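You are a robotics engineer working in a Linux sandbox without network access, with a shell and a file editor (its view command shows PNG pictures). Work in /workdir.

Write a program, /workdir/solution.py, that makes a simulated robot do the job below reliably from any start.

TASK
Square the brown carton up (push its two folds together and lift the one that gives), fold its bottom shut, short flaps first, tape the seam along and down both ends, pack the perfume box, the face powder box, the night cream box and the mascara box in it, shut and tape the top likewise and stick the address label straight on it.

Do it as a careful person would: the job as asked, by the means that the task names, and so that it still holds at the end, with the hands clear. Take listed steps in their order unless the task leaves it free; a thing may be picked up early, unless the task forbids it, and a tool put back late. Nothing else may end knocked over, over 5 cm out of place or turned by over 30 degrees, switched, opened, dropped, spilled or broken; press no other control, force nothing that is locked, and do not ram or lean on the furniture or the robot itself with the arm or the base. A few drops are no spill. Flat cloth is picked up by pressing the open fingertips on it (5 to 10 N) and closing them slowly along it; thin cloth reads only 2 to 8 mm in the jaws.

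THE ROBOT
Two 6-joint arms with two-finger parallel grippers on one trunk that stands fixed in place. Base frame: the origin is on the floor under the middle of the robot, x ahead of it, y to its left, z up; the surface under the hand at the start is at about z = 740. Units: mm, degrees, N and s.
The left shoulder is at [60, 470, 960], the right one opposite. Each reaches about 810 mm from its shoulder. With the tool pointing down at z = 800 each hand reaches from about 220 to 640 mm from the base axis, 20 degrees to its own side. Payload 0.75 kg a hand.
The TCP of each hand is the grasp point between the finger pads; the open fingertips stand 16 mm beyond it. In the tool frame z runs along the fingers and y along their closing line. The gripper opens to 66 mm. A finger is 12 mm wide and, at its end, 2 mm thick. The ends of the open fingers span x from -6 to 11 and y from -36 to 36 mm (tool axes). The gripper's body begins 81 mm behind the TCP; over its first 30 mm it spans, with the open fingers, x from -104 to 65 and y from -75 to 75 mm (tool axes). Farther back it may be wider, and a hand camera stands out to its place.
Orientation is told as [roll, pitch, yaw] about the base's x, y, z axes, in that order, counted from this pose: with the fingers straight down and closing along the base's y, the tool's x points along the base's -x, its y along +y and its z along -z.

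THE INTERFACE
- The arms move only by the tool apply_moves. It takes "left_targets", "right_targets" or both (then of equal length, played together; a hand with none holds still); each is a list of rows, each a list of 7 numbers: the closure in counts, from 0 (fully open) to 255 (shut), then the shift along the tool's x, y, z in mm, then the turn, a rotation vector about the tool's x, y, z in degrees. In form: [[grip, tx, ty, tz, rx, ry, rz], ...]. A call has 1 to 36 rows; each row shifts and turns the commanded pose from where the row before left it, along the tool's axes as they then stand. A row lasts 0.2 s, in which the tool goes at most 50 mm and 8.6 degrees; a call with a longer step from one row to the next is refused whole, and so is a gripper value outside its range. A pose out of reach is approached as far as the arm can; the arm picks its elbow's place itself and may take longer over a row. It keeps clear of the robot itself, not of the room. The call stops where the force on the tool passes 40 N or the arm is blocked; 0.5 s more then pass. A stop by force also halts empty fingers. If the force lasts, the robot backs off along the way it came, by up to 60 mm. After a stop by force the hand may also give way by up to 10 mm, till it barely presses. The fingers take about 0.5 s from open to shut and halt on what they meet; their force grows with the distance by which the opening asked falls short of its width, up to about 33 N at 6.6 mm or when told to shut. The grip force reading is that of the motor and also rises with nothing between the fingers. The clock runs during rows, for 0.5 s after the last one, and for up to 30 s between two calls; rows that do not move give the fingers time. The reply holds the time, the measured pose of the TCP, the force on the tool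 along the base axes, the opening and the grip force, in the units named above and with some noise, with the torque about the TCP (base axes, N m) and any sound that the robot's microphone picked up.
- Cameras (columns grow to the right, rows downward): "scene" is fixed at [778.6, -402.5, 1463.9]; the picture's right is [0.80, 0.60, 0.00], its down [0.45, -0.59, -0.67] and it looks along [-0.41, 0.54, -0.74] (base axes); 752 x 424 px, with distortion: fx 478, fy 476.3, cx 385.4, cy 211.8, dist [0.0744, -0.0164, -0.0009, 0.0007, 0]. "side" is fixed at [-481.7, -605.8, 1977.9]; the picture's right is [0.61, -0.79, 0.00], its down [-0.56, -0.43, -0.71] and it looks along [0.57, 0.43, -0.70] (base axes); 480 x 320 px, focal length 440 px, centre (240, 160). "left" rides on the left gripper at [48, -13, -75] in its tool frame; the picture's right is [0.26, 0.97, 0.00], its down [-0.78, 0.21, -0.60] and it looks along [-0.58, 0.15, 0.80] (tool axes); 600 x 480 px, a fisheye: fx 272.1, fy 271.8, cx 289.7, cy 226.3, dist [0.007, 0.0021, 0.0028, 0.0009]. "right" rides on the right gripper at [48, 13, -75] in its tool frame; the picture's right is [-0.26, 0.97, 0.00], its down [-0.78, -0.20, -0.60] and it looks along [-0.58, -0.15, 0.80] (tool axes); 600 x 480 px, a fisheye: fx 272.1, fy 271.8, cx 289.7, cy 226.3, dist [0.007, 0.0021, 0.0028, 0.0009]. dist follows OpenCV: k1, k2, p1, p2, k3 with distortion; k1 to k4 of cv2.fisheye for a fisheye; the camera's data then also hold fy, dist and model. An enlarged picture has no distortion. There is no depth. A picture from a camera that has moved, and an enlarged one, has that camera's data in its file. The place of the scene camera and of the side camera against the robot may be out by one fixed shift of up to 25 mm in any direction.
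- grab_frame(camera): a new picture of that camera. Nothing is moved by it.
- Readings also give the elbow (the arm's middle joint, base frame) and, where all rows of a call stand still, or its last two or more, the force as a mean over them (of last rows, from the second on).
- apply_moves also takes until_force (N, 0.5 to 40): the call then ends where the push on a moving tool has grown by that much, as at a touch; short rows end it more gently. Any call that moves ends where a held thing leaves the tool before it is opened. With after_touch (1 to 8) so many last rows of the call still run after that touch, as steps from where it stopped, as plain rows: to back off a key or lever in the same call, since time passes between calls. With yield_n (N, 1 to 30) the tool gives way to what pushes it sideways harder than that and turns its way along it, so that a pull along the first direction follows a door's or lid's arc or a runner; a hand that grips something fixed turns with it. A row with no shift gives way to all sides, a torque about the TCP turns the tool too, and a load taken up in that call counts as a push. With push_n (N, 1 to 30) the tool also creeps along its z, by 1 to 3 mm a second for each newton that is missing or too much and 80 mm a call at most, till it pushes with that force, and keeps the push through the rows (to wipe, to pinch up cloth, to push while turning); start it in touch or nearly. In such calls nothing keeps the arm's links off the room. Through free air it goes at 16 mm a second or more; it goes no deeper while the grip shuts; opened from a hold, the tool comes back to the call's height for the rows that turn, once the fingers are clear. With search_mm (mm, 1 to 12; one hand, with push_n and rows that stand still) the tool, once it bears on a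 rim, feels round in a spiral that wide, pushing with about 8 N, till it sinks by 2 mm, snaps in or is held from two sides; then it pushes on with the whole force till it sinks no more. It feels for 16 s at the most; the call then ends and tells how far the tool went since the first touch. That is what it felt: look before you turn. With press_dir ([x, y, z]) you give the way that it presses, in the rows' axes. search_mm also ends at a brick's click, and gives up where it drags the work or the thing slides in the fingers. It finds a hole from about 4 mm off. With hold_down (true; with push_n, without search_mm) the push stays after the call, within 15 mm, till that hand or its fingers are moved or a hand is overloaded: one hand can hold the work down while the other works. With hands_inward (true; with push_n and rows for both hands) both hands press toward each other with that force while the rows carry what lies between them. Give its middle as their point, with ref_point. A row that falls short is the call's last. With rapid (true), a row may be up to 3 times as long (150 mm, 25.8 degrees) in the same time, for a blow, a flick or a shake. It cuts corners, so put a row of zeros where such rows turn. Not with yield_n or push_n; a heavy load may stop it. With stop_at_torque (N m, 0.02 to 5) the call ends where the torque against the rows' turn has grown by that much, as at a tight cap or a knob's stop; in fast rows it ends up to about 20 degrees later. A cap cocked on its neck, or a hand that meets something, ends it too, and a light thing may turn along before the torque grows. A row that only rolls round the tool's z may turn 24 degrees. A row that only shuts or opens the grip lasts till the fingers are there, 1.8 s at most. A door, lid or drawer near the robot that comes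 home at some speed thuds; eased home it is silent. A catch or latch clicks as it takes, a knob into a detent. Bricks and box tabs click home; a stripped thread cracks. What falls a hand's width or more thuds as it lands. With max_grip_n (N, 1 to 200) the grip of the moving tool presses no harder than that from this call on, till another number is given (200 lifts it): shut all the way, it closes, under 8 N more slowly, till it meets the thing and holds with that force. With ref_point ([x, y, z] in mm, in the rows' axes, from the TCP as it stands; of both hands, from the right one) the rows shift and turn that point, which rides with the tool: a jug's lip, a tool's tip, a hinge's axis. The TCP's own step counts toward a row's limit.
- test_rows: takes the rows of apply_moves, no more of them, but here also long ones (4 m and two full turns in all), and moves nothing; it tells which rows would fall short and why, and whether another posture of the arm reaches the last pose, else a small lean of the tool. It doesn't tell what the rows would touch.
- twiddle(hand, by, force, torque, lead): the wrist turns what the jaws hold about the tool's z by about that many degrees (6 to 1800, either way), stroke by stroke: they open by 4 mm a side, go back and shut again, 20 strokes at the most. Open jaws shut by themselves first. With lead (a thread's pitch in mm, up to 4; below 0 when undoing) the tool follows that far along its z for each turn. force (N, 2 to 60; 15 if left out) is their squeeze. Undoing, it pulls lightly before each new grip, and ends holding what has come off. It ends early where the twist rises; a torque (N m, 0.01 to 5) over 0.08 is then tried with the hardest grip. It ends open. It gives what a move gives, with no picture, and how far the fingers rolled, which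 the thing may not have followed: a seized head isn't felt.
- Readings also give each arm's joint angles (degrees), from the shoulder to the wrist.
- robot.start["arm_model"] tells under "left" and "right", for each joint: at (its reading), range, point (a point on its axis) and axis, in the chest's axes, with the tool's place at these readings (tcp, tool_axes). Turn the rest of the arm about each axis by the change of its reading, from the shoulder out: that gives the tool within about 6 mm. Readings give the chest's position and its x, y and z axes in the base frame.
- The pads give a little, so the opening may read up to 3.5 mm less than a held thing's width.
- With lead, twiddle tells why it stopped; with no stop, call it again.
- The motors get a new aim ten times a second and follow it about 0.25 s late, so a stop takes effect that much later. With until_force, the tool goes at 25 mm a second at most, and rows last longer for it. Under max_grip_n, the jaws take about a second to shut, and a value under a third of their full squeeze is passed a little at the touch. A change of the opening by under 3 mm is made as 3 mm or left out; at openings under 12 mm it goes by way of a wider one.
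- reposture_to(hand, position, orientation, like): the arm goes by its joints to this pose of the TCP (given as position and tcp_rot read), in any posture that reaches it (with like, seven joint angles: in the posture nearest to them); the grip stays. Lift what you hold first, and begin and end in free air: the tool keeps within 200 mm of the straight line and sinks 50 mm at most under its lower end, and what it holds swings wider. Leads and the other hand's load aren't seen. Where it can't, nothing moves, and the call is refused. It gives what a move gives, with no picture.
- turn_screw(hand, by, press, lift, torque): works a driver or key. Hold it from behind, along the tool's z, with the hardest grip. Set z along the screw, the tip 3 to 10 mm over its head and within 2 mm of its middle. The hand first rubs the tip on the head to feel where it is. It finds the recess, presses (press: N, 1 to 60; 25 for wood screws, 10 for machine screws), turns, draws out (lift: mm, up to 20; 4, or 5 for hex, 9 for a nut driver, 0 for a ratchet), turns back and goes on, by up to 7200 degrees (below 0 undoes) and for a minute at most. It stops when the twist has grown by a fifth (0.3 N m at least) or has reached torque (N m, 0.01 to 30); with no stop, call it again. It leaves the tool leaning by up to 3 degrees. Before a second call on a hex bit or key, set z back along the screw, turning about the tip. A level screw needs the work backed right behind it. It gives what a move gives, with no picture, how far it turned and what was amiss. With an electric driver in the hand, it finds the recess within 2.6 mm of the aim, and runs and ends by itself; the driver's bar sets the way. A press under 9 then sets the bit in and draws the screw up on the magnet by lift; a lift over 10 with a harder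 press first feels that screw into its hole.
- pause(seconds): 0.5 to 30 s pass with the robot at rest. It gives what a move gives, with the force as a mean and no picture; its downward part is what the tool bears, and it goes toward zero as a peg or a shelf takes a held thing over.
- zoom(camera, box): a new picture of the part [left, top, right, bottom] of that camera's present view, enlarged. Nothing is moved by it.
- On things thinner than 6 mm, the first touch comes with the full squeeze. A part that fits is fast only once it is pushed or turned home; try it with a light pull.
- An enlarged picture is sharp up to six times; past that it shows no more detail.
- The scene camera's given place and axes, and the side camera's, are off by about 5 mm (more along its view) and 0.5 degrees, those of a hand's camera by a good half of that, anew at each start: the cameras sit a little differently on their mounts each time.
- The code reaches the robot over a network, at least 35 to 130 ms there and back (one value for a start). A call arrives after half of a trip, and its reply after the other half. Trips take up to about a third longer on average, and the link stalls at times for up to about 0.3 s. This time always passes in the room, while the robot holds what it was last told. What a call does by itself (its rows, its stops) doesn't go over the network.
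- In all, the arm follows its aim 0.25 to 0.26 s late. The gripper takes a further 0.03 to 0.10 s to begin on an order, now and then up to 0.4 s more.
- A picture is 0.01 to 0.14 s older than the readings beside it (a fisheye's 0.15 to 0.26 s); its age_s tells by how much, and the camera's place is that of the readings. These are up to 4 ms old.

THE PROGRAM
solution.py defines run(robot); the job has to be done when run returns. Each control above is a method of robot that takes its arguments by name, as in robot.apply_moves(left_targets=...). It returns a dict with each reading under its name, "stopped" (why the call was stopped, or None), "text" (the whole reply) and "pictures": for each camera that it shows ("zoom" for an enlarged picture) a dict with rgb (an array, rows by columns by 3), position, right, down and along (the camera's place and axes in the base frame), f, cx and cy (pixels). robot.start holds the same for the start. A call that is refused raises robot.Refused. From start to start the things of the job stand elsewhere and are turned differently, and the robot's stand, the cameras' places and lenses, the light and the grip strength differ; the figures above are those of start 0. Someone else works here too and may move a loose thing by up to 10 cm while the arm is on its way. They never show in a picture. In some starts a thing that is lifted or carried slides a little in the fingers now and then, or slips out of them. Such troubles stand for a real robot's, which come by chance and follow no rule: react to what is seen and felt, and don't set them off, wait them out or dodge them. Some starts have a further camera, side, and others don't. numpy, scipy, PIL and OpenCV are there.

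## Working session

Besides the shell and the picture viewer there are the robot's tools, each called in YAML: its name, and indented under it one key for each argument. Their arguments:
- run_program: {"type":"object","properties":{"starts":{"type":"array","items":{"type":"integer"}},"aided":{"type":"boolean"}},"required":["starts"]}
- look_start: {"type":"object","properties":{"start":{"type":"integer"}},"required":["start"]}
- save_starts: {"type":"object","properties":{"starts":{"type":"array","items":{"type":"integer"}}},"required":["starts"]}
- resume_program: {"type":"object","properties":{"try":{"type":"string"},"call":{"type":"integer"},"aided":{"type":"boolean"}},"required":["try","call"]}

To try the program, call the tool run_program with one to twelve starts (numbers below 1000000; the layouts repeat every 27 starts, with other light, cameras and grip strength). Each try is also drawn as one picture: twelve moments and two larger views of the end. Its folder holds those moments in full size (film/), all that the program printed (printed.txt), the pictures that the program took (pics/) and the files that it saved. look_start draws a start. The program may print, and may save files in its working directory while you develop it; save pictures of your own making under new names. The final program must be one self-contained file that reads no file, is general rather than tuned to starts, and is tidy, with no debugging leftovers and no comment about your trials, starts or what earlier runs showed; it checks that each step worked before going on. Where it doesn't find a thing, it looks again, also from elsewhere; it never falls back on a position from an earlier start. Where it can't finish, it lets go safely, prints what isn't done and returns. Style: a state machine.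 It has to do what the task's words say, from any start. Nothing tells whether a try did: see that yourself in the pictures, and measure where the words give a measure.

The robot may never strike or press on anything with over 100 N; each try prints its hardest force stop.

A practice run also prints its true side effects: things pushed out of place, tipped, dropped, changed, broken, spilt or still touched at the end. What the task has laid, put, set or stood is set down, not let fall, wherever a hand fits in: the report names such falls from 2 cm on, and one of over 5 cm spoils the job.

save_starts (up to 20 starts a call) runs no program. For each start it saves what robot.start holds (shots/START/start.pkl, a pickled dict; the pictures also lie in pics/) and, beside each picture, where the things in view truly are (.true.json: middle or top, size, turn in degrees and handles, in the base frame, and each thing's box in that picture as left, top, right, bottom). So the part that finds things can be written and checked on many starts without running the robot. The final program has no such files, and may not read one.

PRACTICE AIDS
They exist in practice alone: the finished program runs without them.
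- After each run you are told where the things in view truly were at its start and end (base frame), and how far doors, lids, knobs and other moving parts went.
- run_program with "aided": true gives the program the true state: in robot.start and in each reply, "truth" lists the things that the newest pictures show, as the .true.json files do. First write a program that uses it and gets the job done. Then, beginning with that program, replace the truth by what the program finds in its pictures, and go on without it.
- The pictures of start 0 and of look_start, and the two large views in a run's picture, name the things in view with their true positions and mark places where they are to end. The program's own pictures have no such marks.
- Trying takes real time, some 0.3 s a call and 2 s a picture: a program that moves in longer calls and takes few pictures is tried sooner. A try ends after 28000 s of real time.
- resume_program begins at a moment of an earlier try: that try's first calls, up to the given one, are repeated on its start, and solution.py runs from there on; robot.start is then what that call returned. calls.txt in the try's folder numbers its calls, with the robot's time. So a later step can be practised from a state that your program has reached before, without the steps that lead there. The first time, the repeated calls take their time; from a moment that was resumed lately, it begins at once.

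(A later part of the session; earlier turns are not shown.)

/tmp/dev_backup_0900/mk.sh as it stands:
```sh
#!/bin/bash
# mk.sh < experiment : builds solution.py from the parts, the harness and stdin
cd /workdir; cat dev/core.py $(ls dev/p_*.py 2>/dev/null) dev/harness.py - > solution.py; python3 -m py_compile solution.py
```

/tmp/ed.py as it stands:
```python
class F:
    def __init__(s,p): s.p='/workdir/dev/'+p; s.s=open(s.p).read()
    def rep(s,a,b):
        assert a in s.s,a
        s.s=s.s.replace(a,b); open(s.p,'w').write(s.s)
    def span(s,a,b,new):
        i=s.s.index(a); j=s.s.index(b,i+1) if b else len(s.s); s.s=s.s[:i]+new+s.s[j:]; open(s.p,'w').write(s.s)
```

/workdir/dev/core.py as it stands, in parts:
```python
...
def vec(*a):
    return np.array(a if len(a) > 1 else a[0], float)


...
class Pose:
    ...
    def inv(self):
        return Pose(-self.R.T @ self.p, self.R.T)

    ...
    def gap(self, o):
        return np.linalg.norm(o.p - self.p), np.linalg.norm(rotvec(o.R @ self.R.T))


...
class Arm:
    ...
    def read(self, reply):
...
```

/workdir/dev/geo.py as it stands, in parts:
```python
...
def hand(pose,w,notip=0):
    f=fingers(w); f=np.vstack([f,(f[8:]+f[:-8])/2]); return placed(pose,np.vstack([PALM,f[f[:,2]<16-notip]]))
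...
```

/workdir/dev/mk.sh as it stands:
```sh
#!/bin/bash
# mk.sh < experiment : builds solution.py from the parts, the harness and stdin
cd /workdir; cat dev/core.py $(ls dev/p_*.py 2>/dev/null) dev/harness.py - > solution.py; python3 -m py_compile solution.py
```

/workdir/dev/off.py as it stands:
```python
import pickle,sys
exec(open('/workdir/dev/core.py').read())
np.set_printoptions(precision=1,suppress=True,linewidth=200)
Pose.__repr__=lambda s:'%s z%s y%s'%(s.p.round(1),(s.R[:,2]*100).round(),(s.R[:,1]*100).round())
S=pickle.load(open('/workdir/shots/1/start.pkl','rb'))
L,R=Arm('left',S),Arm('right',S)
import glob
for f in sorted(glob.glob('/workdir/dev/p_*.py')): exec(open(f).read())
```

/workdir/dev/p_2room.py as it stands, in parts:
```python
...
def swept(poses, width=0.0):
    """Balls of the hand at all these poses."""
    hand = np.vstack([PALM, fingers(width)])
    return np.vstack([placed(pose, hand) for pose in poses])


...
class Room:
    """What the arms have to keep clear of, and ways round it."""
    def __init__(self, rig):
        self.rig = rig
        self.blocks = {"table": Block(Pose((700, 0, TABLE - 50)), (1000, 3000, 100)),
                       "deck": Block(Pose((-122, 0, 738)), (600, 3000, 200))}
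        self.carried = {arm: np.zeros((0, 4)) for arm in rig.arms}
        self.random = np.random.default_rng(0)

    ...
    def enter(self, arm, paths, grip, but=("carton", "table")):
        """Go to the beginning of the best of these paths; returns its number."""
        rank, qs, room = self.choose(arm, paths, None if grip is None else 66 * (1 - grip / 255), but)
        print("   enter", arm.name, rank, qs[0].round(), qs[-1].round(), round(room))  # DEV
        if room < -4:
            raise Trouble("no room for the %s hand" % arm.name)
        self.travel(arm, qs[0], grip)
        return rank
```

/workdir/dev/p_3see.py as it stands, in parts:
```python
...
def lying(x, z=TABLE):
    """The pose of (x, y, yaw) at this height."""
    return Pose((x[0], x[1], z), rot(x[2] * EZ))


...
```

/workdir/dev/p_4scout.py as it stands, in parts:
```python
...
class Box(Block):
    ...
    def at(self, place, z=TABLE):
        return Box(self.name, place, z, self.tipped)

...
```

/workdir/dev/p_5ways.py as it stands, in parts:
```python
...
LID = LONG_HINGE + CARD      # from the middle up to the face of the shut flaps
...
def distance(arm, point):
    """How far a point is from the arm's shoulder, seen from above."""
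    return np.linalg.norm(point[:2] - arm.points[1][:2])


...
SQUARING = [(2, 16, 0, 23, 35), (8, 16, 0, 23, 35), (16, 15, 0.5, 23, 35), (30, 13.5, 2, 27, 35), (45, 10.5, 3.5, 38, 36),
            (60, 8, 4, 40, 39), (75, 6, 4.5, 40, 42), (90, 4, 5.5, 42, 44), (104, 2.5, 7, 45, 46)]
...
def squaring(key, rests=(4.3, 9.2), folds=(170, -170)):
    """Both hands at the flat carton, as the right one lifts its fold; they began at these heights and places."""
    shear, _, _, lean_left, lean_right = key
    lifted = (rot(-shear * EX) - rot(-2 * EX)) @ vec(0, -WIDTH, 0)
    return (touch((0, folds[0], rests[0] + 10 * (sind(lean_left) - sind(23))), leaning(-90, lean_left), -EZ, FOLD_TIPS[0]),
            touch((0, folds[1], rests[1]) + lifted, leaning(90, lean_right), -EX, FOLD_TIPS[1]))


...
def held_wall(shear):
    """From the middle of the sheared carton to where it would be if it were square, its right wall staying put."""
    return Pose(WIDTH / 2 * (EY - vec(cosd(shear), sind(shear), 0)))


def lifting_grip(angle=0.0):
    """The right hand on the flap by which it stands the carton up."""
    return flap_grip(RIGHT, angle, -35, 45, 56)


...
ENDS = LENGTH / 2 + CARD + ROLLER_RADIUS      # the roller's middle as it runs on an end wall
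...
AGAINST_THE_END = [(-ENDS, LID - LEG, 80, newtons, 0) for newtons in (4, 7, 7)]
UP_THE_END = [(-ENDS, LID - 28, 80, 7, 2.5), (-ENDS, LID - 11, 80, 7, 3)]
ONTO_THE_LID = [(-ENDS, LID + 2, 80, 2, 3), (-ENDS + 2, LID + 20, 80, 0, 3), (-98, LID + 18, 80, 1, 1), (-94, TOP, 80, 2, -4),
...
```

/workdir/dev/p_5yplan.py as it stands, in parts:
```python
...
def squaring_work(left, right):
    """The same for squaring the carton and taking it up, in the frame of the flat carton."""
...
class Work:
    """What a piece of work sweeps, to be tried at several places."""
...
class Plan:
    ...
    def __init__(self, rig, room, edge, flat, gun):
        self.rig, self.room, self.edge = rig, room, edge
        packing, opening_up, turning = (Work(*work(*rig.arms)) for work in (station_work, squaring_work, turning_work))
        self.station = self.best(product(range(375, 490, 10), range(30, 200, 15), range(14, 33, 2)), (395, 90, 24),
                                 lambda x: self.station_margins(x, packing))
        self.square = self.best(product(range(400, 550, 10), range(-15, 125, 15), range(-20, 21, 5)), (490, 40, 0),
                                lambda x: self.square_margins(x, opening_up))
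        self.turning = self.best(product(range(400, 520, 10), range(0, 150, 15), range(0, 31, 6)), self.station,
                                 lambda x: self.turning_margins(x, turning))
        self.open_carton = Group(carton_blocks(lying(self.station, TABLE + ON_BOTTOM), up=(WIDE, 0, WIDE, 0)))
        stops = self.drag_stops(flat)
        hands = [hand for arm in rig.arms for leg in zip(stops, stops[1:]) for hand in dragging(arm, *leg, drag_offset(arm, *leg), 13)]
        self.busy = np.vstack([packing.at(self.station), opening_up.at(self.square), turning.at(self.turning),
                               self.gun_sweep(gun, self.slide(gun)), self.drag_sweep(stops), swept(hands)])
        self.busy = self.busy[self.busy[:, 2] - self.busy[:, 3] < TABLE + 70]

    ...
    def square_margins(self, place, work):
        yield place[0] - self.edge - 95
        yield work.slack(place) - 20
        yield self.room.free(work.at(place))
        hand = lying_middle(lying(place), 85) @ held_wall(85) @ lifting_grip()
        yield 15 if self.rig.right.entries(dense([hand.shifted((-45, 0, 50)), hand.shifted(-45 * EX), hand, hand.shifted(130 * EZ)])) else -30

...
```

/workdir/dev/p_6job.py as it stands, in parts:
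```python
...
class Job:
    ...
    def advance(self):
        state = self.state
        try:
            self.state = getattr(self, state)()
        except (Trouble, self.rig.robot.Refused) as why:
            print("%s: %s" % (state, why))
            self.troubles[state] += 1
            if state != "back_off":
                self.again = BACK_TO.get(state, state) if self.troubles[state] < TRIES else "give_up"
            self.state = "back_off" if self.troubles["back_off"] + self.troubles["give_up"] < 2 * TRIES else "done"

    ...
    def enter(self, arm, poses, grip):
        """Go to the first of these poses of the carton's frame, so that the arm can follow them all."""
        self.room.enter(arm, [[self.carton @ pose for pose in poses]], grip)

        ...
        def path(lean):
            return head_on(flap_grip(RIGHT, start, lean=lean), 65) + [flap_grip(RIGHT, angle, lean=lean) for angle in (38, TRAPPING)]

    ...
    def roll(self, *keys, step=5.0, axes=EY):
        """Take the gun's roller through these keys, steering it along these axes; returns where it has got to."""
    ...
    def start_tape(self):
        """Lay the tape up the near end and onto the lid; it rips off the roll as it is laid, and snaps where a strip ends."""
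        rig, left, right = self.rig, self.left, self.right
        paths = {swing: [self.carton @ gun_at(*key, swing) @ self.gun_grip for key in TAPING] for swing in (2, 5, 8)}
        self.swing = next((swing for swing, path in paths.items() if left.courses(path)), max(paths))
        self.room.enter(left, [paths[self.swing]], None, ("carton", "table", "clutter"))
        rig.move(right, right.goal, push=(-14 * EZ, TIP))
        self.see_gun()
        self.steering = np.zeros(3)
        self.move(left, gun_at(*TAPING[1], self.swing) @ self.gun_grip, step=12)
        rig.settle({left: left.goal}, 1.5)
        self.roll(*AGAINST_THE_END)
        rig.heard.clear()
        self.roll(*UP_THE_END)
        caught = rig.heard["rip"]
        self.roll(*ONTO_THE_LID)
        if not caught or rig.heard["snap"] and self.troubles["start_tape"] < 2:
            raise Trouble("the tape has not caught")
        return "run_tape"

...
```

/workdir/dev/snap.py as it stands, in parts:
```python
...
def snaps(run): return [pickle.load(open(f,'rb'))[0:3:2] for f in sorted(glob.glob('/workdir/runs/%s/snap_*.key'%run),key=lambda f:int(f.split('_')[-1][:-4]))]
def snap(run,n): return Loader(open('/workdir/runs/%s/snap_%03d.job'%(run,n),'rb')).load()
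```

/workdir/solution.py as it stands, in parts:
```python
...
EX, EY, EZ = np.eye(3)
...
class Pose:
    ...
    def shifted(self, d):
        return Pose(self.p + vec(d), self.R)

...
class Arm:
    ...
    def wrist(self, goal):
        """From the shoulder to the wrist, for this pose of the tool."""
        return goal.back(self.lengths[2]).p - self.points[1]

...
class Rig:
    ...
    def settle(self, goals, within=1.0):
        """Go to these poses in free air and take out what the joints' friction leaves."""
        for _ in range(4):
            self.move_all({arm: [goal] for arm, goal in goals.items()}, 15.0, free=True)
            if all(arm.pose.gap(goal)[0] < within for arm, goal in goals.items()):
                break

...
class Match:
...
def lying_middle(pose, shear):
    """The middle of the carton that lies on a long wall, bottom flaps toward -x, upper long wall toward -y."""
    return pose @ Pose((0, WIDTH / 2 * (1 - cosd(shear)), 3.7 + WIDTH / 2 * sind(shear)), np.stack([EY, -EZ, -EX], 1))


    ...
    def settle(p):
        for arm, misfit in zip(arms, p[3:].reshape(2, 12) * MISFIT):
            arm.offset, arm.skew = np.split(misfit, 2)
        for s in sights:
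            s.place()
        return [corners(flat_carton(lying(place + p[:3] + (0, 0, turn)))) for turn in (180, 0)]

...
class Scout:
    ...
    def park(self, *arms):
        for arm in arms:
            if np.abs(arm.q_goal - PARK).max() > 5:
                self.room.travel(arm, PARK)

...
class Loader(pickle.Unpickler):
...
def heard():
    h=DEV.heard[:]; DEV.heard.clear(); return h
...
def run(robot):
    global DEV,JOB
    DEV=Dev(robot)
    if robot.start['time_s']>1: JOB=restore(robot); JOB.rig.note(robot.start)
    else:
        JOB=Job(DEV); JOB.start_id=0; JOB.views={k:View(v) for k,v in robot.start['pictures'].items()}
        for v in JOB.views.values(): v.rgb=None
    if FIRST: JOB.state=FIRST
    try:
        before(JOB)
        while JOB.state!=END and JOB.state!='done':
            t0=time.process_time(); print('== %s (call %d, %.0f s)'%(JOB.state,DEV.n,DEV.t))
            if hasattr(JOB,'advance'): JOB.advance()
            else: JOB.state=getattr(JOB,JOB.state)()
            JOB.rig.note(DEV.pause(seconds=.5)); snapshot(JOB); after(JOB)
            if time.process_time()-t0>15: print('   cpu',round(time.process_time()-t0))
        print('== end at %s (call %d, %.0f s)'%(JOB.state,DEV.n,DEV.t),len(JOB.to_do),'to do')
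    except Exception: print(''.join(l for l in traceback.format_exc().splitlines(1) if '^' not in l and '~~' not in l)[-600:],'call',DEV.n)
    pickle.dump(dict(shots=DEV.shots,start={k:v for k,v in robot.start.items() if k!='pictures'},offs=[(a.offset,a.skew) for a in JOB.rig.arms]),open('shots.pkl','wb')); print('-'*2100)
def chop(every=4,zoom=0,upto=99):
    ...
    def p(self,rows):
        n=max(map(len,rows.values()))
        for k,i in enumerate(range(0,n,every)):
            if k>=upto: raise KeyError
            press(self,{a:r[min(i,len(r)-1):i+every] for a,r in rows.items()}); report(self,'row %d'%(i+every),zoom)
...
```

```bash
cd /workdir; cut -c1-200 runs/121_start90/printed.txt | sed -n '1,14p;/== square/,/== crease_flaps/p' | head -60; sed -n '288,302p' runs/121_start90/calls.txt | cut -c1-200; ls runs/121_start90/pics | sed -n '1,400p' | awk -F_ '$1>=280 && $1<=310' | tr '\n' ' '
```

```text
== survey (call 0, 0 s)
flat [471.6 157.6  54.4] 0.8435374149659864
== find_things (call 85, 156 s)
tape gun [481.3 481.7  -0.2] 0.93
label [ 515.6 -137.   216.4] 0.8
perfume box [356.4 375.4 148.7] 0.98
night cream box [611.4 284.2 -12.2] 0.97
face powder box [407.5  -1.   69.3] 0.95
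mascara box [312.4 -47.   51.1] 0.83
   best [375. 105.  22.] [52. 28. 16. 17. 13.] deck
   best [420.  60. -20.] [57. 11. -1. 15.] feeder
   best [400. 105.   0.] [22. 86. 23.] feeder
   cpu 19
== clear (call 86, 176 s)
== square (call 246, 524 s)
   enter left 0 [  20.   36.   87.   27.   60. -105.] [  12.   50.   85.   51.   65. -128.] 69
   enter right 0 [ 43.  22. 119.  67.  16.   1.] [51. 37. 81. 38. 22. 40.] 47
   met 9 {'rests': array([4.6, 8.9]), 'folds': array([ 166.1, -175.9])} [ 164.5 -173.8] [4.9 9.7]
   16 -1.516126981093464 [ 4.9 33.8]
   closer 8.544658673412982 [ 5.4 68.3]
   top [165.4  -0.3] [  8.1 138. ]
  T R off [446. 147. 810.] hd 70.6 up -0.01 bb=0 bt=2 bw=72 lb=0 lt=0 lw=108 rb=0 rt=0 rw=108
   over [  0.1 113.2 106.2]
== stand_up (call 268, 576 s)
   carton [411.4  44.7 -20.7  84.5   1. ] 0.95 [0.4 0.4 0.2 0.3 1. ]
   enter right 0 [  86.   49.   78. -109.   68.   40.] [  81.   39.   81. -109.   61.   34.] 225
   flap 0.0
stand_up: the flap is not in the right hand
  T  [459. 108. 814.] hd 74.5 up 0.00 bb=1 bt=2 bw=96 fb=0 lb=0 lt=0 lw=84 rb=0 rt=0 rw=84
== back_off (call 295, 633 s)
== stand_up (call 298, 637 s)
travel right the right arm is not where it was sent [  73.6   29.7   79.5 -116.3   59.9   29.5] [  74.    29.9   85.2 -117.6   64.7   38.6]
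   carton [443.7  40.7 -16.6  84.3   0.8] 0.9 [0.3 0.4 0.2 0.3 0.8]
   enter right 0 [  81.   46.   85. -117.   63.   47.] [  76.   36.   86. -116.   55.   39.] 189
   flap 2.4
   enter right 0 [ 69.  24.  70. -38.  58.  59.] [ 69.  28.  82. -46.  47.  72.] 81
   flap 2.4
  T hanging [372. 107. 942.] hd 21.3 up -1.00 bb=-2 bt=2 bw=96 fb=0 lb=0 lw=84 rb=0 rt=0 rw=84
== crease_flaps (call 332, 708 s)
288 626.4 s apply_moves
289 627.2 s apply_moves
290 628.0 s apply_moves
291 628.9 s apply_moves
292 630.5 s apply_moves
293 631.5 s apply_moves
294 632.6 s pause
295 632.7 s grab_frame
296 634.1 s apply_moves
297 636.2 s apply_moves
298 637.3 s pause
299 639.5 s apply_moves
300 640.9 s pause
301 647.1 s apply_moves
302 649.7 s apply_moves
280_left.json 280_left.png 284_right.json 284_right.png 307_scene.json 307_scene.png 
```

View /workdir/runs/121_start94/film.png

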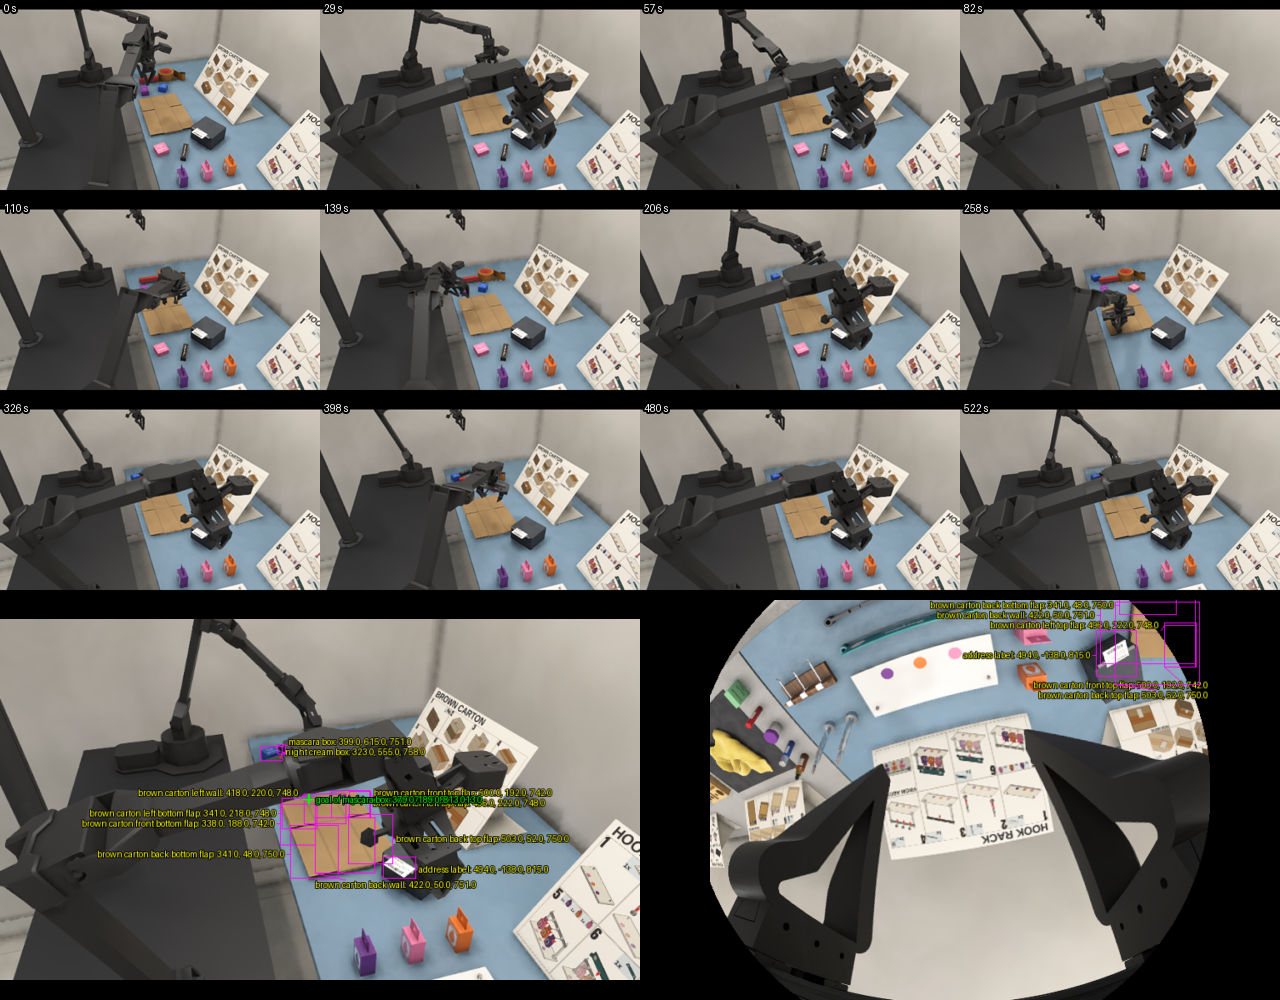

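```bash
cd /workdir; for r in runs/12[01]_* runs/118_* runs/111_*; do awk '/^== stand_up/{f=1} f&&/carton \[/{c=$0} f&&/enter right/{e=$0} f&&/flap/{print substr(c,10,22) substr(e,17,90) $0; f=0}' $r/printed.txt 2>/dev/null; done; cat dev/plans.py | head -40
```

```text
 [447.2  89.4 -10.4  8 [  81.   48.   79. -121.   57.   46.] [  75.   40.   78. -119.   48.   39.] 218   flap 2.4
 [490.8  13.2   0.4  8 [  68.   34.  111. -152.   58.   74.] [  63.   25.  105. -155.   44.   70.] 228   flap 2.2
 [495.2  29.6  -9.1  8 [  73.   40.   95. -133.   56.   60.] [  67.   32.   92. -132.   45.   52.] 219   flap 2.2
 [492.3  29.6  -5.4  8 [  72.   38.  100. -140.   56.   65.] [  66.   30.   96. -140.   44.   58.] 223   flap 2.4
 [451.4  29.7  -4.4  8 [  77.   36.  104. -137.   60.   64.] [  71.   27.  101. -137.   48.   57.] 228   flap 2.4
 [501.6  14.1  -6.6  8 [  70.   38.  103. -141.   58.   65.] [  65.   29.   99. -141.   45.   60.] 237   flap 2.6
 [428.6  49.7 -20.3  8 [  84.   49.   76. -109.   65.   40.] [  79.   39.   78. -108.   58.   33.] 186   flap 2.6
 [450.3  30.5 -11.8  8 [  79.   40.   95. -124.   60.   55.] [  74.   31.   94. -123.   51.   47.] 259   flap 2.2
 [444.6  31.4 -20.4  8 [  82.   47.   81. -112.   65.   43.] [  76.   37.   83. -112.   58.   36.] 202   flap 2.6
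 [411.4  44.7 -20.7  8 [  86.   49.   78. -109.   68.   40.] [  81.   39.   81. -109.   61.   34.] 225   flap 0.0
 [443.7  40.7 -16.6  8 [  81.   46.   85. -117.   63.   47.] [  76.   36.   86. -116.   55.   39.] 189   flap 2.4
 [492.2  16.6  -6.1  8 [  72.   37.  103. -140.   58.   65.] [  66.   28.   99. -141.   45.   59.] 218   flap 2.4
 [451.2  91.5  -9.2  8 [  80.   47.   81. -122.   55.   48.] [  75.   39.   79. -120.   46.   40.] 214   flap 2.4
 [428.6  75.1 -13.1  8 [  83.   47.   81. -116.   60.   45.] [  78.   38.   81. -115.   52.   38.] 198   flap 2.4
 [458.   33.5  -4.3  8 [  76.   37.  104. -137.   59.   64.] [  70.   27.  101. -138.   47.   58.] 224   flap 2.6
 [490.5  62.7  -5.2  8 [  73.   42.   92. -137.   54.   60.] [  68.   34.   88. -136.   42.   54.] 241   flap 2.4
 [419.8  46.  -19.7  8 [  85.   48.   79. -109.   66.   41.] [  79.   38.   81. -109.   59.   34.] 192   flap 2.4
 [449.4  28.4  -9.1  8 [  79.   38.   99. -128.   59.   58.] [  73.   29.   97. -127.   49.   51.] 251   flap 2.4
 [457.4  78.  -10.6  8 [  79.   47.   82. -121.   56.   48.] [  74.   38.   80. -119.   47.   40.] 181   flap 2.2
 [459.2  17.7  -8.9  8 [  77.   37.  102. -131.   61.   61.] [  71.   28.  100. -131.   50.   53.] 225   flap 2.3
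 [456.3  89.2 -10.3  8 [  80.   48.   79. -121.   56.   47.] [  74.   40.   78. -119.   47.   39.] 207   flap 2.4
 [426.6  55.7 -15.6  8 [  83.   46.   82. -114.   63.   45.] [  78.   37.   83. -113.   55.   37.] 180   flap 2.4
 [449.6  27.4  -9.6  8 [  79.   38.   99. -127.   60.   58.] [  73.   29.   97. -126.   49.   50.] 252   flap 2.4
 [464.6  14.8 -10.   8 [  77.   38.  101. -130.   60.   60.] [  71.   28.   98. -130.   49.   52.] 224   flap 2.4
import sys,io,contextlib
exec(open('/workdir/dev/offjob.py').read())
for run in sys.argv[1:]:
    b=io.StringIO()
    with contextlib.redirect_stdout(b): j=offjob(run)
    print(run, int(run.split('start')[1])%27, ' '.join(' '.join(l.split()[1:]) for l in b.getvalue().splitlines() if 'best' in l),flush=True)
```

```bash
cd /workdir; cat dev/offjob.py dev/snap.py | head -60; cat dev/layouts.py | head -50
```

```text
"""offline job from a recorded survey: job=offjob('073_start6')"""
exec(open('/workdir/dev/ol.py').read())
def offjob(run):
    S,A=shots(run,'survey')
    class RB: start=pickle.load(open('/workdir/shots/%d/start.pkl'%(int(run.split('start')[1])%27),'rb'))
    j=Job(RB)
    for a in j.rig.arms: a.offset,a.skew=A[a.name].offset,A[a.name].skew; a.q_goal=PARK.copy()
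    for s in S: s.place()
    j.flat=vec(list(map(float,[l for l in open('/workdir/runs/%s/printed.txt'%run) if l.startswith('flat')][0].split('[')[1].split(']')[0].split())))
    j.sights=S; j.room.blocks.update(things=None,poster=None); j.find_things(); return j
def topview(j,extra=()):
    P=level((150,-500),(650,1250),2.,TABLE+10); im=np.full(P.shape[:2]+(3,),200,np.uint8); im[P[...,0]<j.plan.edge]=120
    for n,b in j.room.blocks.items():
        if n!='table': im[(b.distance(P.reshape(-1,3))<0).reshape(P.shape[:2])]={'carton':(90,150,200),'gun':(0,0,200),'feeder':(40,40,40),'clutter':(0,120,0)}.get(n,(200,0,200))
    px=lambda p:tuple(np.int32((vec(p[:2])-(150,-500))/2)[::-1].tolist())
    for b in j.plan.busy:
        if b[2]-b[3]<TABLE+45: cv2.circle(im,px(b),0,(255,0,0),-1)
    for x,(a,b) in [(j.plan.station,(100,70)),(j.plan.square,(116,170))]+list(extra): cv2.polylines(im,[np.int32([px(lying(x)@(u*a,v*b,0)) for u,v in((1,1),(1,-1),(-1,-1),(-1,1))])],True,(0,255,255),1)
    return im[::-1,::-1].copy()
"""offline: job=snap('118_start39',447); for n,state in snaps(run)"""
exec(open('/workdir/dev/ol.py').read())
class _D:
    class Refused(Exception): pass
DEV=_D()
Sight.__setstate__=lambda s,v:None
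class Loader(pickle.Unpickler):
    def persistent_load(s,k): return globals()[k]
def snaps(run): return [pickle.load(open(f,'rb'))[0:3:2] for f in sorted(glob.glob('/workdir/runs/%s/snap_*.key'%run),key=lambda f:int(f.split('_')[-1][:-4]))]
def snap(run,n): return Loader(open('/workdir/runs/%s/snap_%03d.job'%(run,n),'rb')).load()
import json,glob,numpy as np,cv2
def things(s):
    T={}
    for f in sorted(glob.glob('/workdir/shots/%d/pics/*.true.json'%s)):
        for t in json.load(open(f))['things']: T[t['name'].replace('brown carton','c')]=t
    return T
if __name__=='__main__':
    exec(open('/workdir/dev/off.py').read())
    tiles=[]
    for s in range(27):
        T=things(s); S_=pickle.load(open('/workdir/shots/%d/start.pkl'%s,'rb')); v=View(S_['pictures']['scene'])
        k=2.6; ys,xs=np.meshgrid(np.arange(600,-500,-k),np.arange(850,130,-k))
        im=v.pick(v.rgb,v.project(np.stack([xs,ys,0*xs+745],-1))).copy()
        P=lambda x,y:(int((600-y)/k),int((850-x)/k))
        for n,t in T.items():
            if 'size' in t and 'centre' in t:
                c=t['centre'];a=np.radians(t['yaw']);u=np.array([np.cos(a),np.sin(a)]);w=np.array([-u[1],u[0]])
                pts=[P(*(np.array(c[:2])+i*u*t['size'][0]/2+j*w*t['size'][1]/2)) for i,j in((1,1),(1,-1),(-1,-1),(-1,1))]
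                cv2.polylines(im,[np.array(pts)],True,(255,0,0),1)
        for x in (300,400,500,600): cv2.line(im,P(x,600),P(x,580),(0,0,0),1)
        cv2.drawMarker(im,P(450,60),(0,0,0),0,10)
        cv2.putText(im,str(s),(3,16),0,.6,(255,255,0),2); tiles.append(im[...,::-1])
    tiles.append(0*tiles[0])
    cv2.imwrite('/workdir/v/layouts.png',np.vstack([np.hstack(tiles[i:i+4]) for i in range(0,28,4)]))
```

```bash
cd /workdir; cat > /tmp/a.py <<'EOF'
exec(open('/workdir/dev/snap.py').read())
for run in sys.argv[1:]:
    n=snaps(run)[1][0]; j=snap(run,n); P=j.plan; print(run,'label',j.label,'edge',P.edge,'square',P.square)
    w=Work(*squaring_work(*j.rig.arms))
    R=[]
    for x in product(range(390,550,10),range(-15,180,10),range(-25,26,5)):
        m=[]
        for v in P.square_margins(vec(x),w):
            m.append(v)
            if v<-12: break
        else: R.append((min(m),x,np.round(m),Room.worst))
    for r in sorted(R,key=lambda r:-r[0])[:7]: print(*r[1:])
    b=w.at(P.square); d=j.room.blocks['feeder'].distance(b[:,:3])-b[:,3]; i=d.argsort()[:3]; print(lying(P.square).inv()@b[i,:3],d[i],[ [k.distance(p).round() for k in j.room.blocks['feeder'].blocks] for p in b[i,:3]])
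EOF
python3 /tmp/a.py 121_start94 121_start90 2>&1 | tail -30
```

```text
121_start94 label [ 495.4 -138.3  208.4] edge 268.0 square [420. 120.   0.]
(410, 105, 15) [47.  7. -5. 15.] feeder
(410, 115, 10) [47. 12. -5. 15.] perfume box
(410, 125, 10) [47.  4. -5. 15.] perfume box
(420, 115, 10) [57.  5. -5. 15.] perfume box
(420, 125, 5) [57.  9. -5. 15.] perfume box
(420, 125, 10) [57. -2. -5. 15.] perfume box
(420, 135, 5) [57.  1. -5. 15.] perfume box
[[ 116.  -172.9   31.7]
 [ 116.  -172.9   27.7]
 [ 112.  -173.6   23.8]] [-4.2 -4.2 -2.9] [[np.float64(-4.0), np.float64(71.0)], [np.float64(-4.0), np.float64(73.0)], [np.float64(-3.0), np.float64(73.0)]]
121_start90 label [ 515.6 -137.   216.4] edge 268.0 square [420.  60. -20.]
(390, 75, 25) [ 27.  16. -12.  15.] face powder box
(390, 85, 20) [ 27.  22. -12.  15.] face powder box
(390, 85, 25) [ 27.   9. -12.  15.] face powder box
(390, 95, 20) [ 27.  15. -12.  15.] face powder box
(390, 95, 25) [ 27.   2. -12.  15.] face powder box
(390, 105, 20) [ 27.   8. -12.  15.] face powder box
(390, 115, 20) [ 27.   1. -12.  15.] face powder box
[[ 116.  -108.2   31.7]
 [ 116.  -108.2   27.7]
 [ 112.  -109.7    2.8]] [-1.3 -1.3  1.3] [[np.float64(-1.0), np.float64(47.0)], [np.float64(-1.0), np.float64(50.0)], [np.float64(1.0), np.float64(74.0)]]
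```

```bash
cd /workdir; sed -i "s/^    w=Work/    [j.room.blocks.pop(k) for k in [*BOXES,'carton']]\n    w=Work/" /tmp/a.py; cat >> /tmp/a.py <<'EOF'
    print([round(gap(j.room.blocks['feeder'],swept([lying(P.square)@squaring(k,folds=(177,-176))[1]],12))) for k in SQUARING])
    b=swept([lying(P.square)@squaring(SQUARING[0],folds=(177,-176))[1]],12); d=j.room.blocks['feeder'].distance(b[:,:3])-b[:,3]; i=d.argmin(); print((lying(P.square)@squaring(SQUARING[0],folds=(177,-176))[1]).inv()@b[i,:3],b[i])
EOF
python3 /tmp/a.py 121_start94 121_start90 2>&1 | tail -30
```

```text
121_start94 label [ 495.4 -138.3  208.4] edge 268.0 square [420. 120.   0.]
(430, 135, -5) [67.  9.  3. 15.] feeder
(430, 145, -5) [67.  0.  6. 15.] feeder
(420, 125, 0) [57. 19. -0. 15.] deck
(420, 145, 0) [57.  3. -0. 15.] deck
(410, 45, -25) [47.  1. -1. 15.] feeder
(420, 125, -10) [57.  0. -1. 15.] deck
(440, 135, -5) [77.  7. -1. 15.] feeder
[[ 116.  -172.9   31.7]
 [ 116.  -172.9   27.7]
 [ 112.  -173.6   23.8]] [-4.2 -4.2 -2.9] [[np.float64(-4.0), np.float64(71.0)], [np.float64(-4.0), np.float64(73.0)], [np.float64(-3.0), np.float64(73.0)]]
[2, 9, 14, 34, 53, 67, 82, 92, 104]
[-44. -22. -85.] [ 468.  -138.5  814.7    0. ]
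121_start90 label [ 515.6 -137.   216.4] edge 268.0 square [420.  60. -20.]
(430, 135, -5) [67.  9.  3. 15.] feeder
(430, 135, 0) [67.  5.  1. 15.] feeder
(420, 65, -20) [57.  6.  1. 15.] feeder
(410, 25, -25) [47. 18.  1. 15.] deck
(410, 35, -25) [47. 10.  1. 15.] deck
(410, 45, -25) [47.  1.  1. 15.] deck
(420, 45, -25) [57.  0.  0. 15.] feeder
[[ 116.  -108.2   31.7]
 [ 116.  -108.2   27.7]
 [ 112.  -109.7    2.8]] [-1.3 -1.3  1.3] [[np.float64(-1.0), np.float64(47.0)], [np.float64(-1.0), np.float64(50.0)], [np.float64(1.0), np.float64(74.0)]]
[81, 88, 98, 107, 111, 116, 120, 116, 111]
[-104.   22. -105.] [ 441.5 -196.8  856.3    0. ]
```

```bash
cd /workdir; cat > /tmp/e.py <<'EOF'
import sys; sys.path.insert(0,'/workdir/dev')
from ed import F
f=F('p_5yplan.py')
f.rep('range(-15, 125, 15)','range(-15, 155, 15)')
f=F('p_5ways.py')
f.rep('UP_THE_END = [(-ENDS, LID - 28','UP_THE_END = [(-ENDS, LID - 39, 80, 7, 2), (-ENDS, LID - 26')
f=F('p_6job.py')
f.rep('''        self.roll(*UP_THE_END)
''','''        self.roll(UP_THE_END[0])
        del rig.heard["snap"]      # of the scrap laid as the roller came against the wall
        self.roll(*UP_THE_END[1:])
''')
f.rep('''        state = self.state
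        try:''','''        state = self.state
        self.room.leeway = 4 + 2 * self.troubles[state]
        try:''')
f=F('p_2room.py')
f.rep("if room < -4:","if room < -self.leeway:")
f.rep('''        self.random = np''','''        self.leeway = 4      # by so much a hand may cut into the padding round things
        self.random = np''')
EOF
python3 /tmp/e.py; cat > /tmp/x.txt <<'EOF'
END='survey'
def before(j):
    R=j.right; j.scout.park(*j.rig.arms)
    middle=lying_middle(lying((470,45,-20)),85); hand=(middle@held_wall(85)@lifting_grip()).shifted((-45,0,60))
    j.room.enter(R,[[hand,hand.shifted(EZ)]],0,('table','deck')); j.rig.settle({R:hand})
    w=lambda p:(R.wrist(p)+R.points[1]).round()
    print('wrist',w(R.aim))
    for y,z in ((40,885),(40,910),(40,960),(40,1050),(-80,885),(-80,960),(-180,900),(-180,1000),(40,1150)):
        a=R.aim; p=[a.shifted(vec(170,y,z)-w(a))]; p+=[p[0].shifted((-10*k,0,0)) for k in range(1,14)]
        rows=[[0,*(a.R.T@(q.p-o.p)).tolist(),0,0,0] for o,q in zip([a]+p,p)]
        print(y,z,DEV.test_rows(right_targets=rows)['text'][:330].replace('\n',' | '))
EOF
dev/mk.sh < /tmp/x.txt; sed -i "s/; print('-'\*2100)//" solution.py
```

```text
(no output)
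```

run_program:
  starts: [90]
  aided: true

```text
start 90: the program ran to its end; ended at 7 s after 2 calls; force stops 0; side effects: none; picture: runs/122_start90/film.png
truly, at the start (base frame, mm): brown carton middle [411.0, 205.0, 742.0], turned -35.0 degrees; perfume box middle [349.0, 381.0, 757.0], turned -120.0 degrees; brown carton inside top [389.0, 172.0, 813.0], turned -35.0 degrees; face powder box middle [407.0, 5.0, 752.0], turned 70.0 degrees; night cream box middle [607.0, 294.0, 758.0], turned 169.0 degrees; mascara box middle [313.0, -43.0, 751.0], turned -38.0 degrees; address label middle [517.0, -129.0, 815.0], turned -53.0 degrees; brown carton left top flap middle [430.0, 286.0, 748.0], turned to 0.0 degrees (shut 90.0, open 0.0); brown carton front top flap middle [457.0, 272.0, 742.0], turned to 0.0 degrees (shut 90.0, open 0.0); brown carton left wall middle [386.0, 222.0, 748.0], turned to 2.0 degrees (shut 90.0, open 0.0); brown carton left bottom flap middle [342.0, 158.0, 748.0], turned to 0.0 degrees (shut 90.0, open 0.0); brown carton front bottom flap middle [365.0, 138.0, 742.0], turned to 0.0 degrees (shut 90.0, open 0.0); brown carton back bottom flap middle [480.0, 58.0, 751.0], turned to 0.0 degrees (shut 90.0, open 0.0); red tape gun middle [563.0, 508.0, 769.0], turned 1.0 degrees; brown carton back top flap middle [572.0, 192.0, 751.0], turned to 0.0 degrees (shut 90.0, open 0.0); label feeder middle [567.0, -91.0, 777.0], turned -53.0 degrees
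truly, at the end (base frame, mm): brown carton middle [411.0, 205.0, 742.0], turned -35.0 degrees; perfume box middle [349.0, 381.0, 757.0], turned -120.0 degrees; brown carton inside top [389.0, 172.0, 813.0], turned -35.0 degrees; face powder box middle [407.0, 5.0, 752.0], turned 70.0 degrees; night cream box middle [607.0, 294.0, 758.0], turned 169.0 degrees; mascara box middle [313.0, -43.0, 751.0], turned -38.0 degrees; address label middle [517.0, -129.0, 815.0], turned -53.0 degrees; hook rack sign middle [395.0, -525.0, 766.0], turned -90.0 degrees; notched bar middle [330.0, -525.0, 749.0], turned -90.0 degrees; purple sponge pack middle [355.0, -310.0, 785.0], turned -90.0 degrees; pink sponge pack middle [455.0, -310.0, 785.0], turned -90.0 degrees; hook rack base middle [515.0, -525.0, 751.0], turned -90.0 degrees; red tape gun middle [563.0, 508.0, 769.0], turned 1.0 degrees; brown carton left top flap middle [430.0, 286.0, 748.0], turned to 0.0 degrees (shut 90.0, open 0.0); orange sponge pack middle [555.0, -310.0, 785.0], turned -90.0 degrees; saddle hook middle [406.0, -725.0, 771.0], turned -90.0 degrees
truly, parts that move: brown carton left top flap turns from 90 (shut) to 0 (open) degrees: 0 at the start, 0 to 0 on the way, 0 at the end; brown carton front top flap turns from 90 (shut) to 0 (open) degrees: 0 at the start, 0 to 0 on the way, 0 at the end; brown carton left wall turns from 90 (shut) to 0 (open) degrees: 2 at the start, 2 to 2 on the way, 2 at the end; brown carton left bottom flap turns from 90 (shut) to 0 (open) degrees: 0 at the start, 0 to 0 on the way, 0 at the end; brown carton front bottom flap turns from 90 (shut) to 0 (open) degrees: 0 at the start, 0 to 0 on the way, 0 at the end; brown carton back bottom flap turns from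 90 (shut) to 0 (open) degrees: 0 at the start, 0 to 0 on the way, 0 at the end; brown carton back top flap turns from 90 (shut) to 0 (open) degrees: 0 at the start, 0 to 0 on the way, 0 at the end; brown carton back wall turns from 90 (shut) to 0 (open) degrees: 178 at the start, 178 to 178 on the way, 178 at the end
R,[[hand,hand.shifted(EZ)]],0,('table','deck')); j.rig.settle({R:hand})
  File "solution.py", line 676, in enter
    rank, qs, room = self.choose(arm, paths, None if grip is None else 66 * (1 - grip / 255), but)
  File "solution.py", line 663, in choose
    room = self.clearance(arm, qs, width, None, but)
  File "solution.py", line 597, in clearance
    return min(min(self.gaps(arm, q, width, other, but).values()) for q in qs)
  File "solution.py", line 597, in <genexpr>
    return min(min(self.gaps(arm, q, width, other, but).values()) for q in qs)
ValueError: min() iterable argument is empty
 call 2
```

```bash
cd /workdir; sed -i "s/('table','deck')/('deck',)/" /tmp/x.txt; dev/mk.sh < /tmp/x.txt
```

```text
(no output)
```

run_program:
  starts: [90]
  aided: true

```text
start 90: the program ran to its end; ended at 17 s after 16 calls; force stops 0; side effects: none; picture: runs/123_start90/film.png
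truly, at the start (base frame, mm): brown carton middle [411.0, 205.0, 742.0], turned -35.0 degrees; perfume box middle [349.0, 381.0, 757.0], turned -120.0 degrees; brown carton inside top [389.0, 172.0, 813.0], turned -35.0 degrees; face powder box middle [407.0, 5.0, 752.0], turned 70.0 degrees; night cream box middle [607.0, 294.0, 758.0], turned 169.0 degrees; mascara box middle [313.0, -43.0, 751.0], turned -38.0 degrees; address label middle [517.0, -129.0, 815.0], turned -53.0 degrees; brown carton left top flap middle [430.0, 286.0, 748.0], turned to 0.0 degrees (shut 90.0, open 0.0); brown carton front top flap middle [457.0, 272.0, 742.0], turned to 0.0 degrees (shut 90.0, open 0.0); brown carton left wall middle [386.0, 222.0, 748.0], turned to 2.0 degrees (shut 90.0, open 0.0); brown carton left bottom flap middle [342.0, 158.0, 748.0], turned to 0.0 degrees (shut 90.0, open 0.0); brown carton front bottom flap middle [365.0, 138.0, 742.0], turned to 0.0 degrees (shut 90.0, open 0.0); brown carton back bottom flap middle [480.0, 58.0, 751.0], turned to 0.0 degrees (shut 90.0, open 0.0); red tape gun middle [563.0, 508.0, 769.0], turned 1.0 degrees; brown carton back top flap middle [572.0, 192.0, 751.0], turned to 0.0 degrees (shut 90.0, open 0.0); label feeder middle [567.0, -91.0, 777.0], turned -53.0 degrees
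truly, at the end (base frame, mm): brown carton middle [411.0, 205.0, 742.0], turned -35.0 degrees; perfume box middle [349.0, 381.0, 757.0], turned -120.0 degrees; brown carton inside top [389.0, 172.0, 813.0], turned -35.0 degrees; face powder box middle [407.0, 5.0, 752.0], turned 70.0 degrees; night cream box middle [607.0, 294.0, 758.0], turned 169.0 degrees; mascara box middle [313.0, -43.0, 751.0], turned -38.0 degrees; address label middle [517.0, -129.0, 815.0], turned -53.0 degrees; brown carton left bottom flap middle [342.0, 158.0, 748.0], turned to 0.0 degrees (shut 90.0, open 0.0); brown carton front bottom flap middle [365.0, 138.0, 742.0], turned to 0.0 degrees (shut 90.0, open 0.0); brown carton left wall middle [386.0, 222.0, 748.0], turned to 2.0 degrees (shut 90.0, open 0.0); brown carton back bottom flap middle [480.0, 58.0, 751.0], turned to 0.0 degrees (shut 90.0, open 0.0); brown carton back wall middle [526.0, 125.0, 751.0], turned to 178.0 degrees (shut 90.0, open 0.0); brown carton left top flap middle [430.0, 286.0, 748.0], turned to 0.0 degrees (shut 90.0, open 0.0); brown carton right wall middle [551.0, 108.0, 744.0], turned to 2.0 degrees (shut 90.0, open 0.0); brown carton front top flap middle [457.0, 272.0, 742.0], turned to 0.0 degrees (shut 90.0, open 0.0); brown carton back top flap middle [572.0, 192.0, 751.0], turned to 0.0 degrees (shut 90.0, open 0.0)
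truly, parts that move: brown carton left top flap turns from 90 (shut) to 0 (open) degrees: 0 at the start, 0 to 0 on the way, 0 at the end; brown carton front top flap turns from 90 (shut) to 0 (open) degrees: 0 at the start, 0 to 0 on the way, 0 at the end; brown carton left wall turns from 90 (shut) to 0 (open) degrees: 2 at the start, 2 to 2 on the way, 2 at the end; brown carton left bottom flap turns from 90 (shut) to 0 (open) degrees: 0 at the start, 0 to 0 on the way, 0 at the end; brown carton front bottom flap turns from 90 (shut) to 0 (open) degrees: 0 at the start, 0 to 0 on the way, 0 at the end; brown carton back bottom flap turns from 90 (shut) to 0 (open) degrees: 0 at the start, 0 to 0 on the way, 0 at the end; brown carton back top flap turns from 90 (shut) to 0 (open) degrees: 0 at the start, 0 to 0 on the way, 0 at the end; brown carton back wall turns from 90 (shut) to 0 (open) degrees: 178 at the start, 178 to 178 on the way, 178 at the end
 every row is in reach
-180 900 right hand would fall short: row 9, 10, 11, 12, 13, 14 (row 9: the arm would meet the robot's body; short by 4.0 mm and 0.0 degrees; no clear posture reaches the last pose from here; it does with the tool turned by [-4.0, 10.0, -10.0] degrees about the base axes)
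-180 1000 every row is in reach
40 1150 every row is in reach
== end at survey (call 16, 16 s) 8 to do
------------------------------------------------------------------------------------------------------------------------------------------------------------------------------------------------------------------------------------------------------------------------------------------------------------------------------------------------------------------------------------------------------------------------------------------------------------------------------------------------------------------------------------------------------------------------------------------------------------------------------------------------------------------------------------------------------------------------------------------------------------------------------------------------------------------------------------------------------------------------------------------------------------------------------------------------------------------------------------------------------------------------------------------------------------------------------------------------------------------------------------------------------------------------------------------------------------------------------------------------------------------------------------------------------------------------------------------------------------------------------------------------------------------------------------------------------------------------------------------------------------------------------------------------------------------------------------------------------------------------------------------------------------------------------------------------------------------------------------------------------------------------------------------------------------------------------------------------------------------------------------------------------------------------------------------------------------------------------------------------------------------------------------------------------------------------------------------------------------------------------------------------------------------------------------
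```

```bash
cd /workdir; cut -c1-350 runs/123_start90/printed.txt | head -12
```

```text
   enter right 0 [  79.   46.   81. -114.   62.   43.] [  79.   46.   81. -114.   62.   43.] 130
wrist [153.  19. 967.]
40 885 right hand would fall short: row 9, 10, 11, 12, 13, 14 (row 9: the arm would meet the robot's body; short by 5.0 mm and 0.0 degrees; no clear posture reaches the last pose from here; it does with the tool turned by [-13.0, 27.0, 1.0] degrees about the base axes)
40 910 right hand would fall short: row 10, 11, 12, 13, 14 (row 10: the arm would meet the robot's body; short by 8.0 mm and 0.0 degrees; no clear posture reaches the last pose from here; it does with the tool turned by [-4.0, 10.0, -10.0] degrees about the base axes)
40 960 every row is in reach
40 1050 every row is in reach
-80 885 right hand would fall short: row 9, 10, 11, 12, 13, 14 (row 9: the arm would meet the robot's body; short by 5.0 mm and 0.0 degrees; no clear posture reaches the last pose from here; it does with the tool turned by [-9.0, 20.0, -20.0] degrees about the base axes)
-80 960 every row is in reach
-180 900 right hand would fall short: row 9, 10, 11, 12, 13, 14 (row 9: the arm would meet the robot's body; short by 4.0 mm and 0.0 degrees; no clear posture reaches the last pose from here; it does with the tool turned by [-4.0, 10.0, -10.0] degrees about the base axes)
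-180 1000 every row is in reach
40 1150 every row is in reach
== end at survey (call 16, 16 s) 8 to do
```

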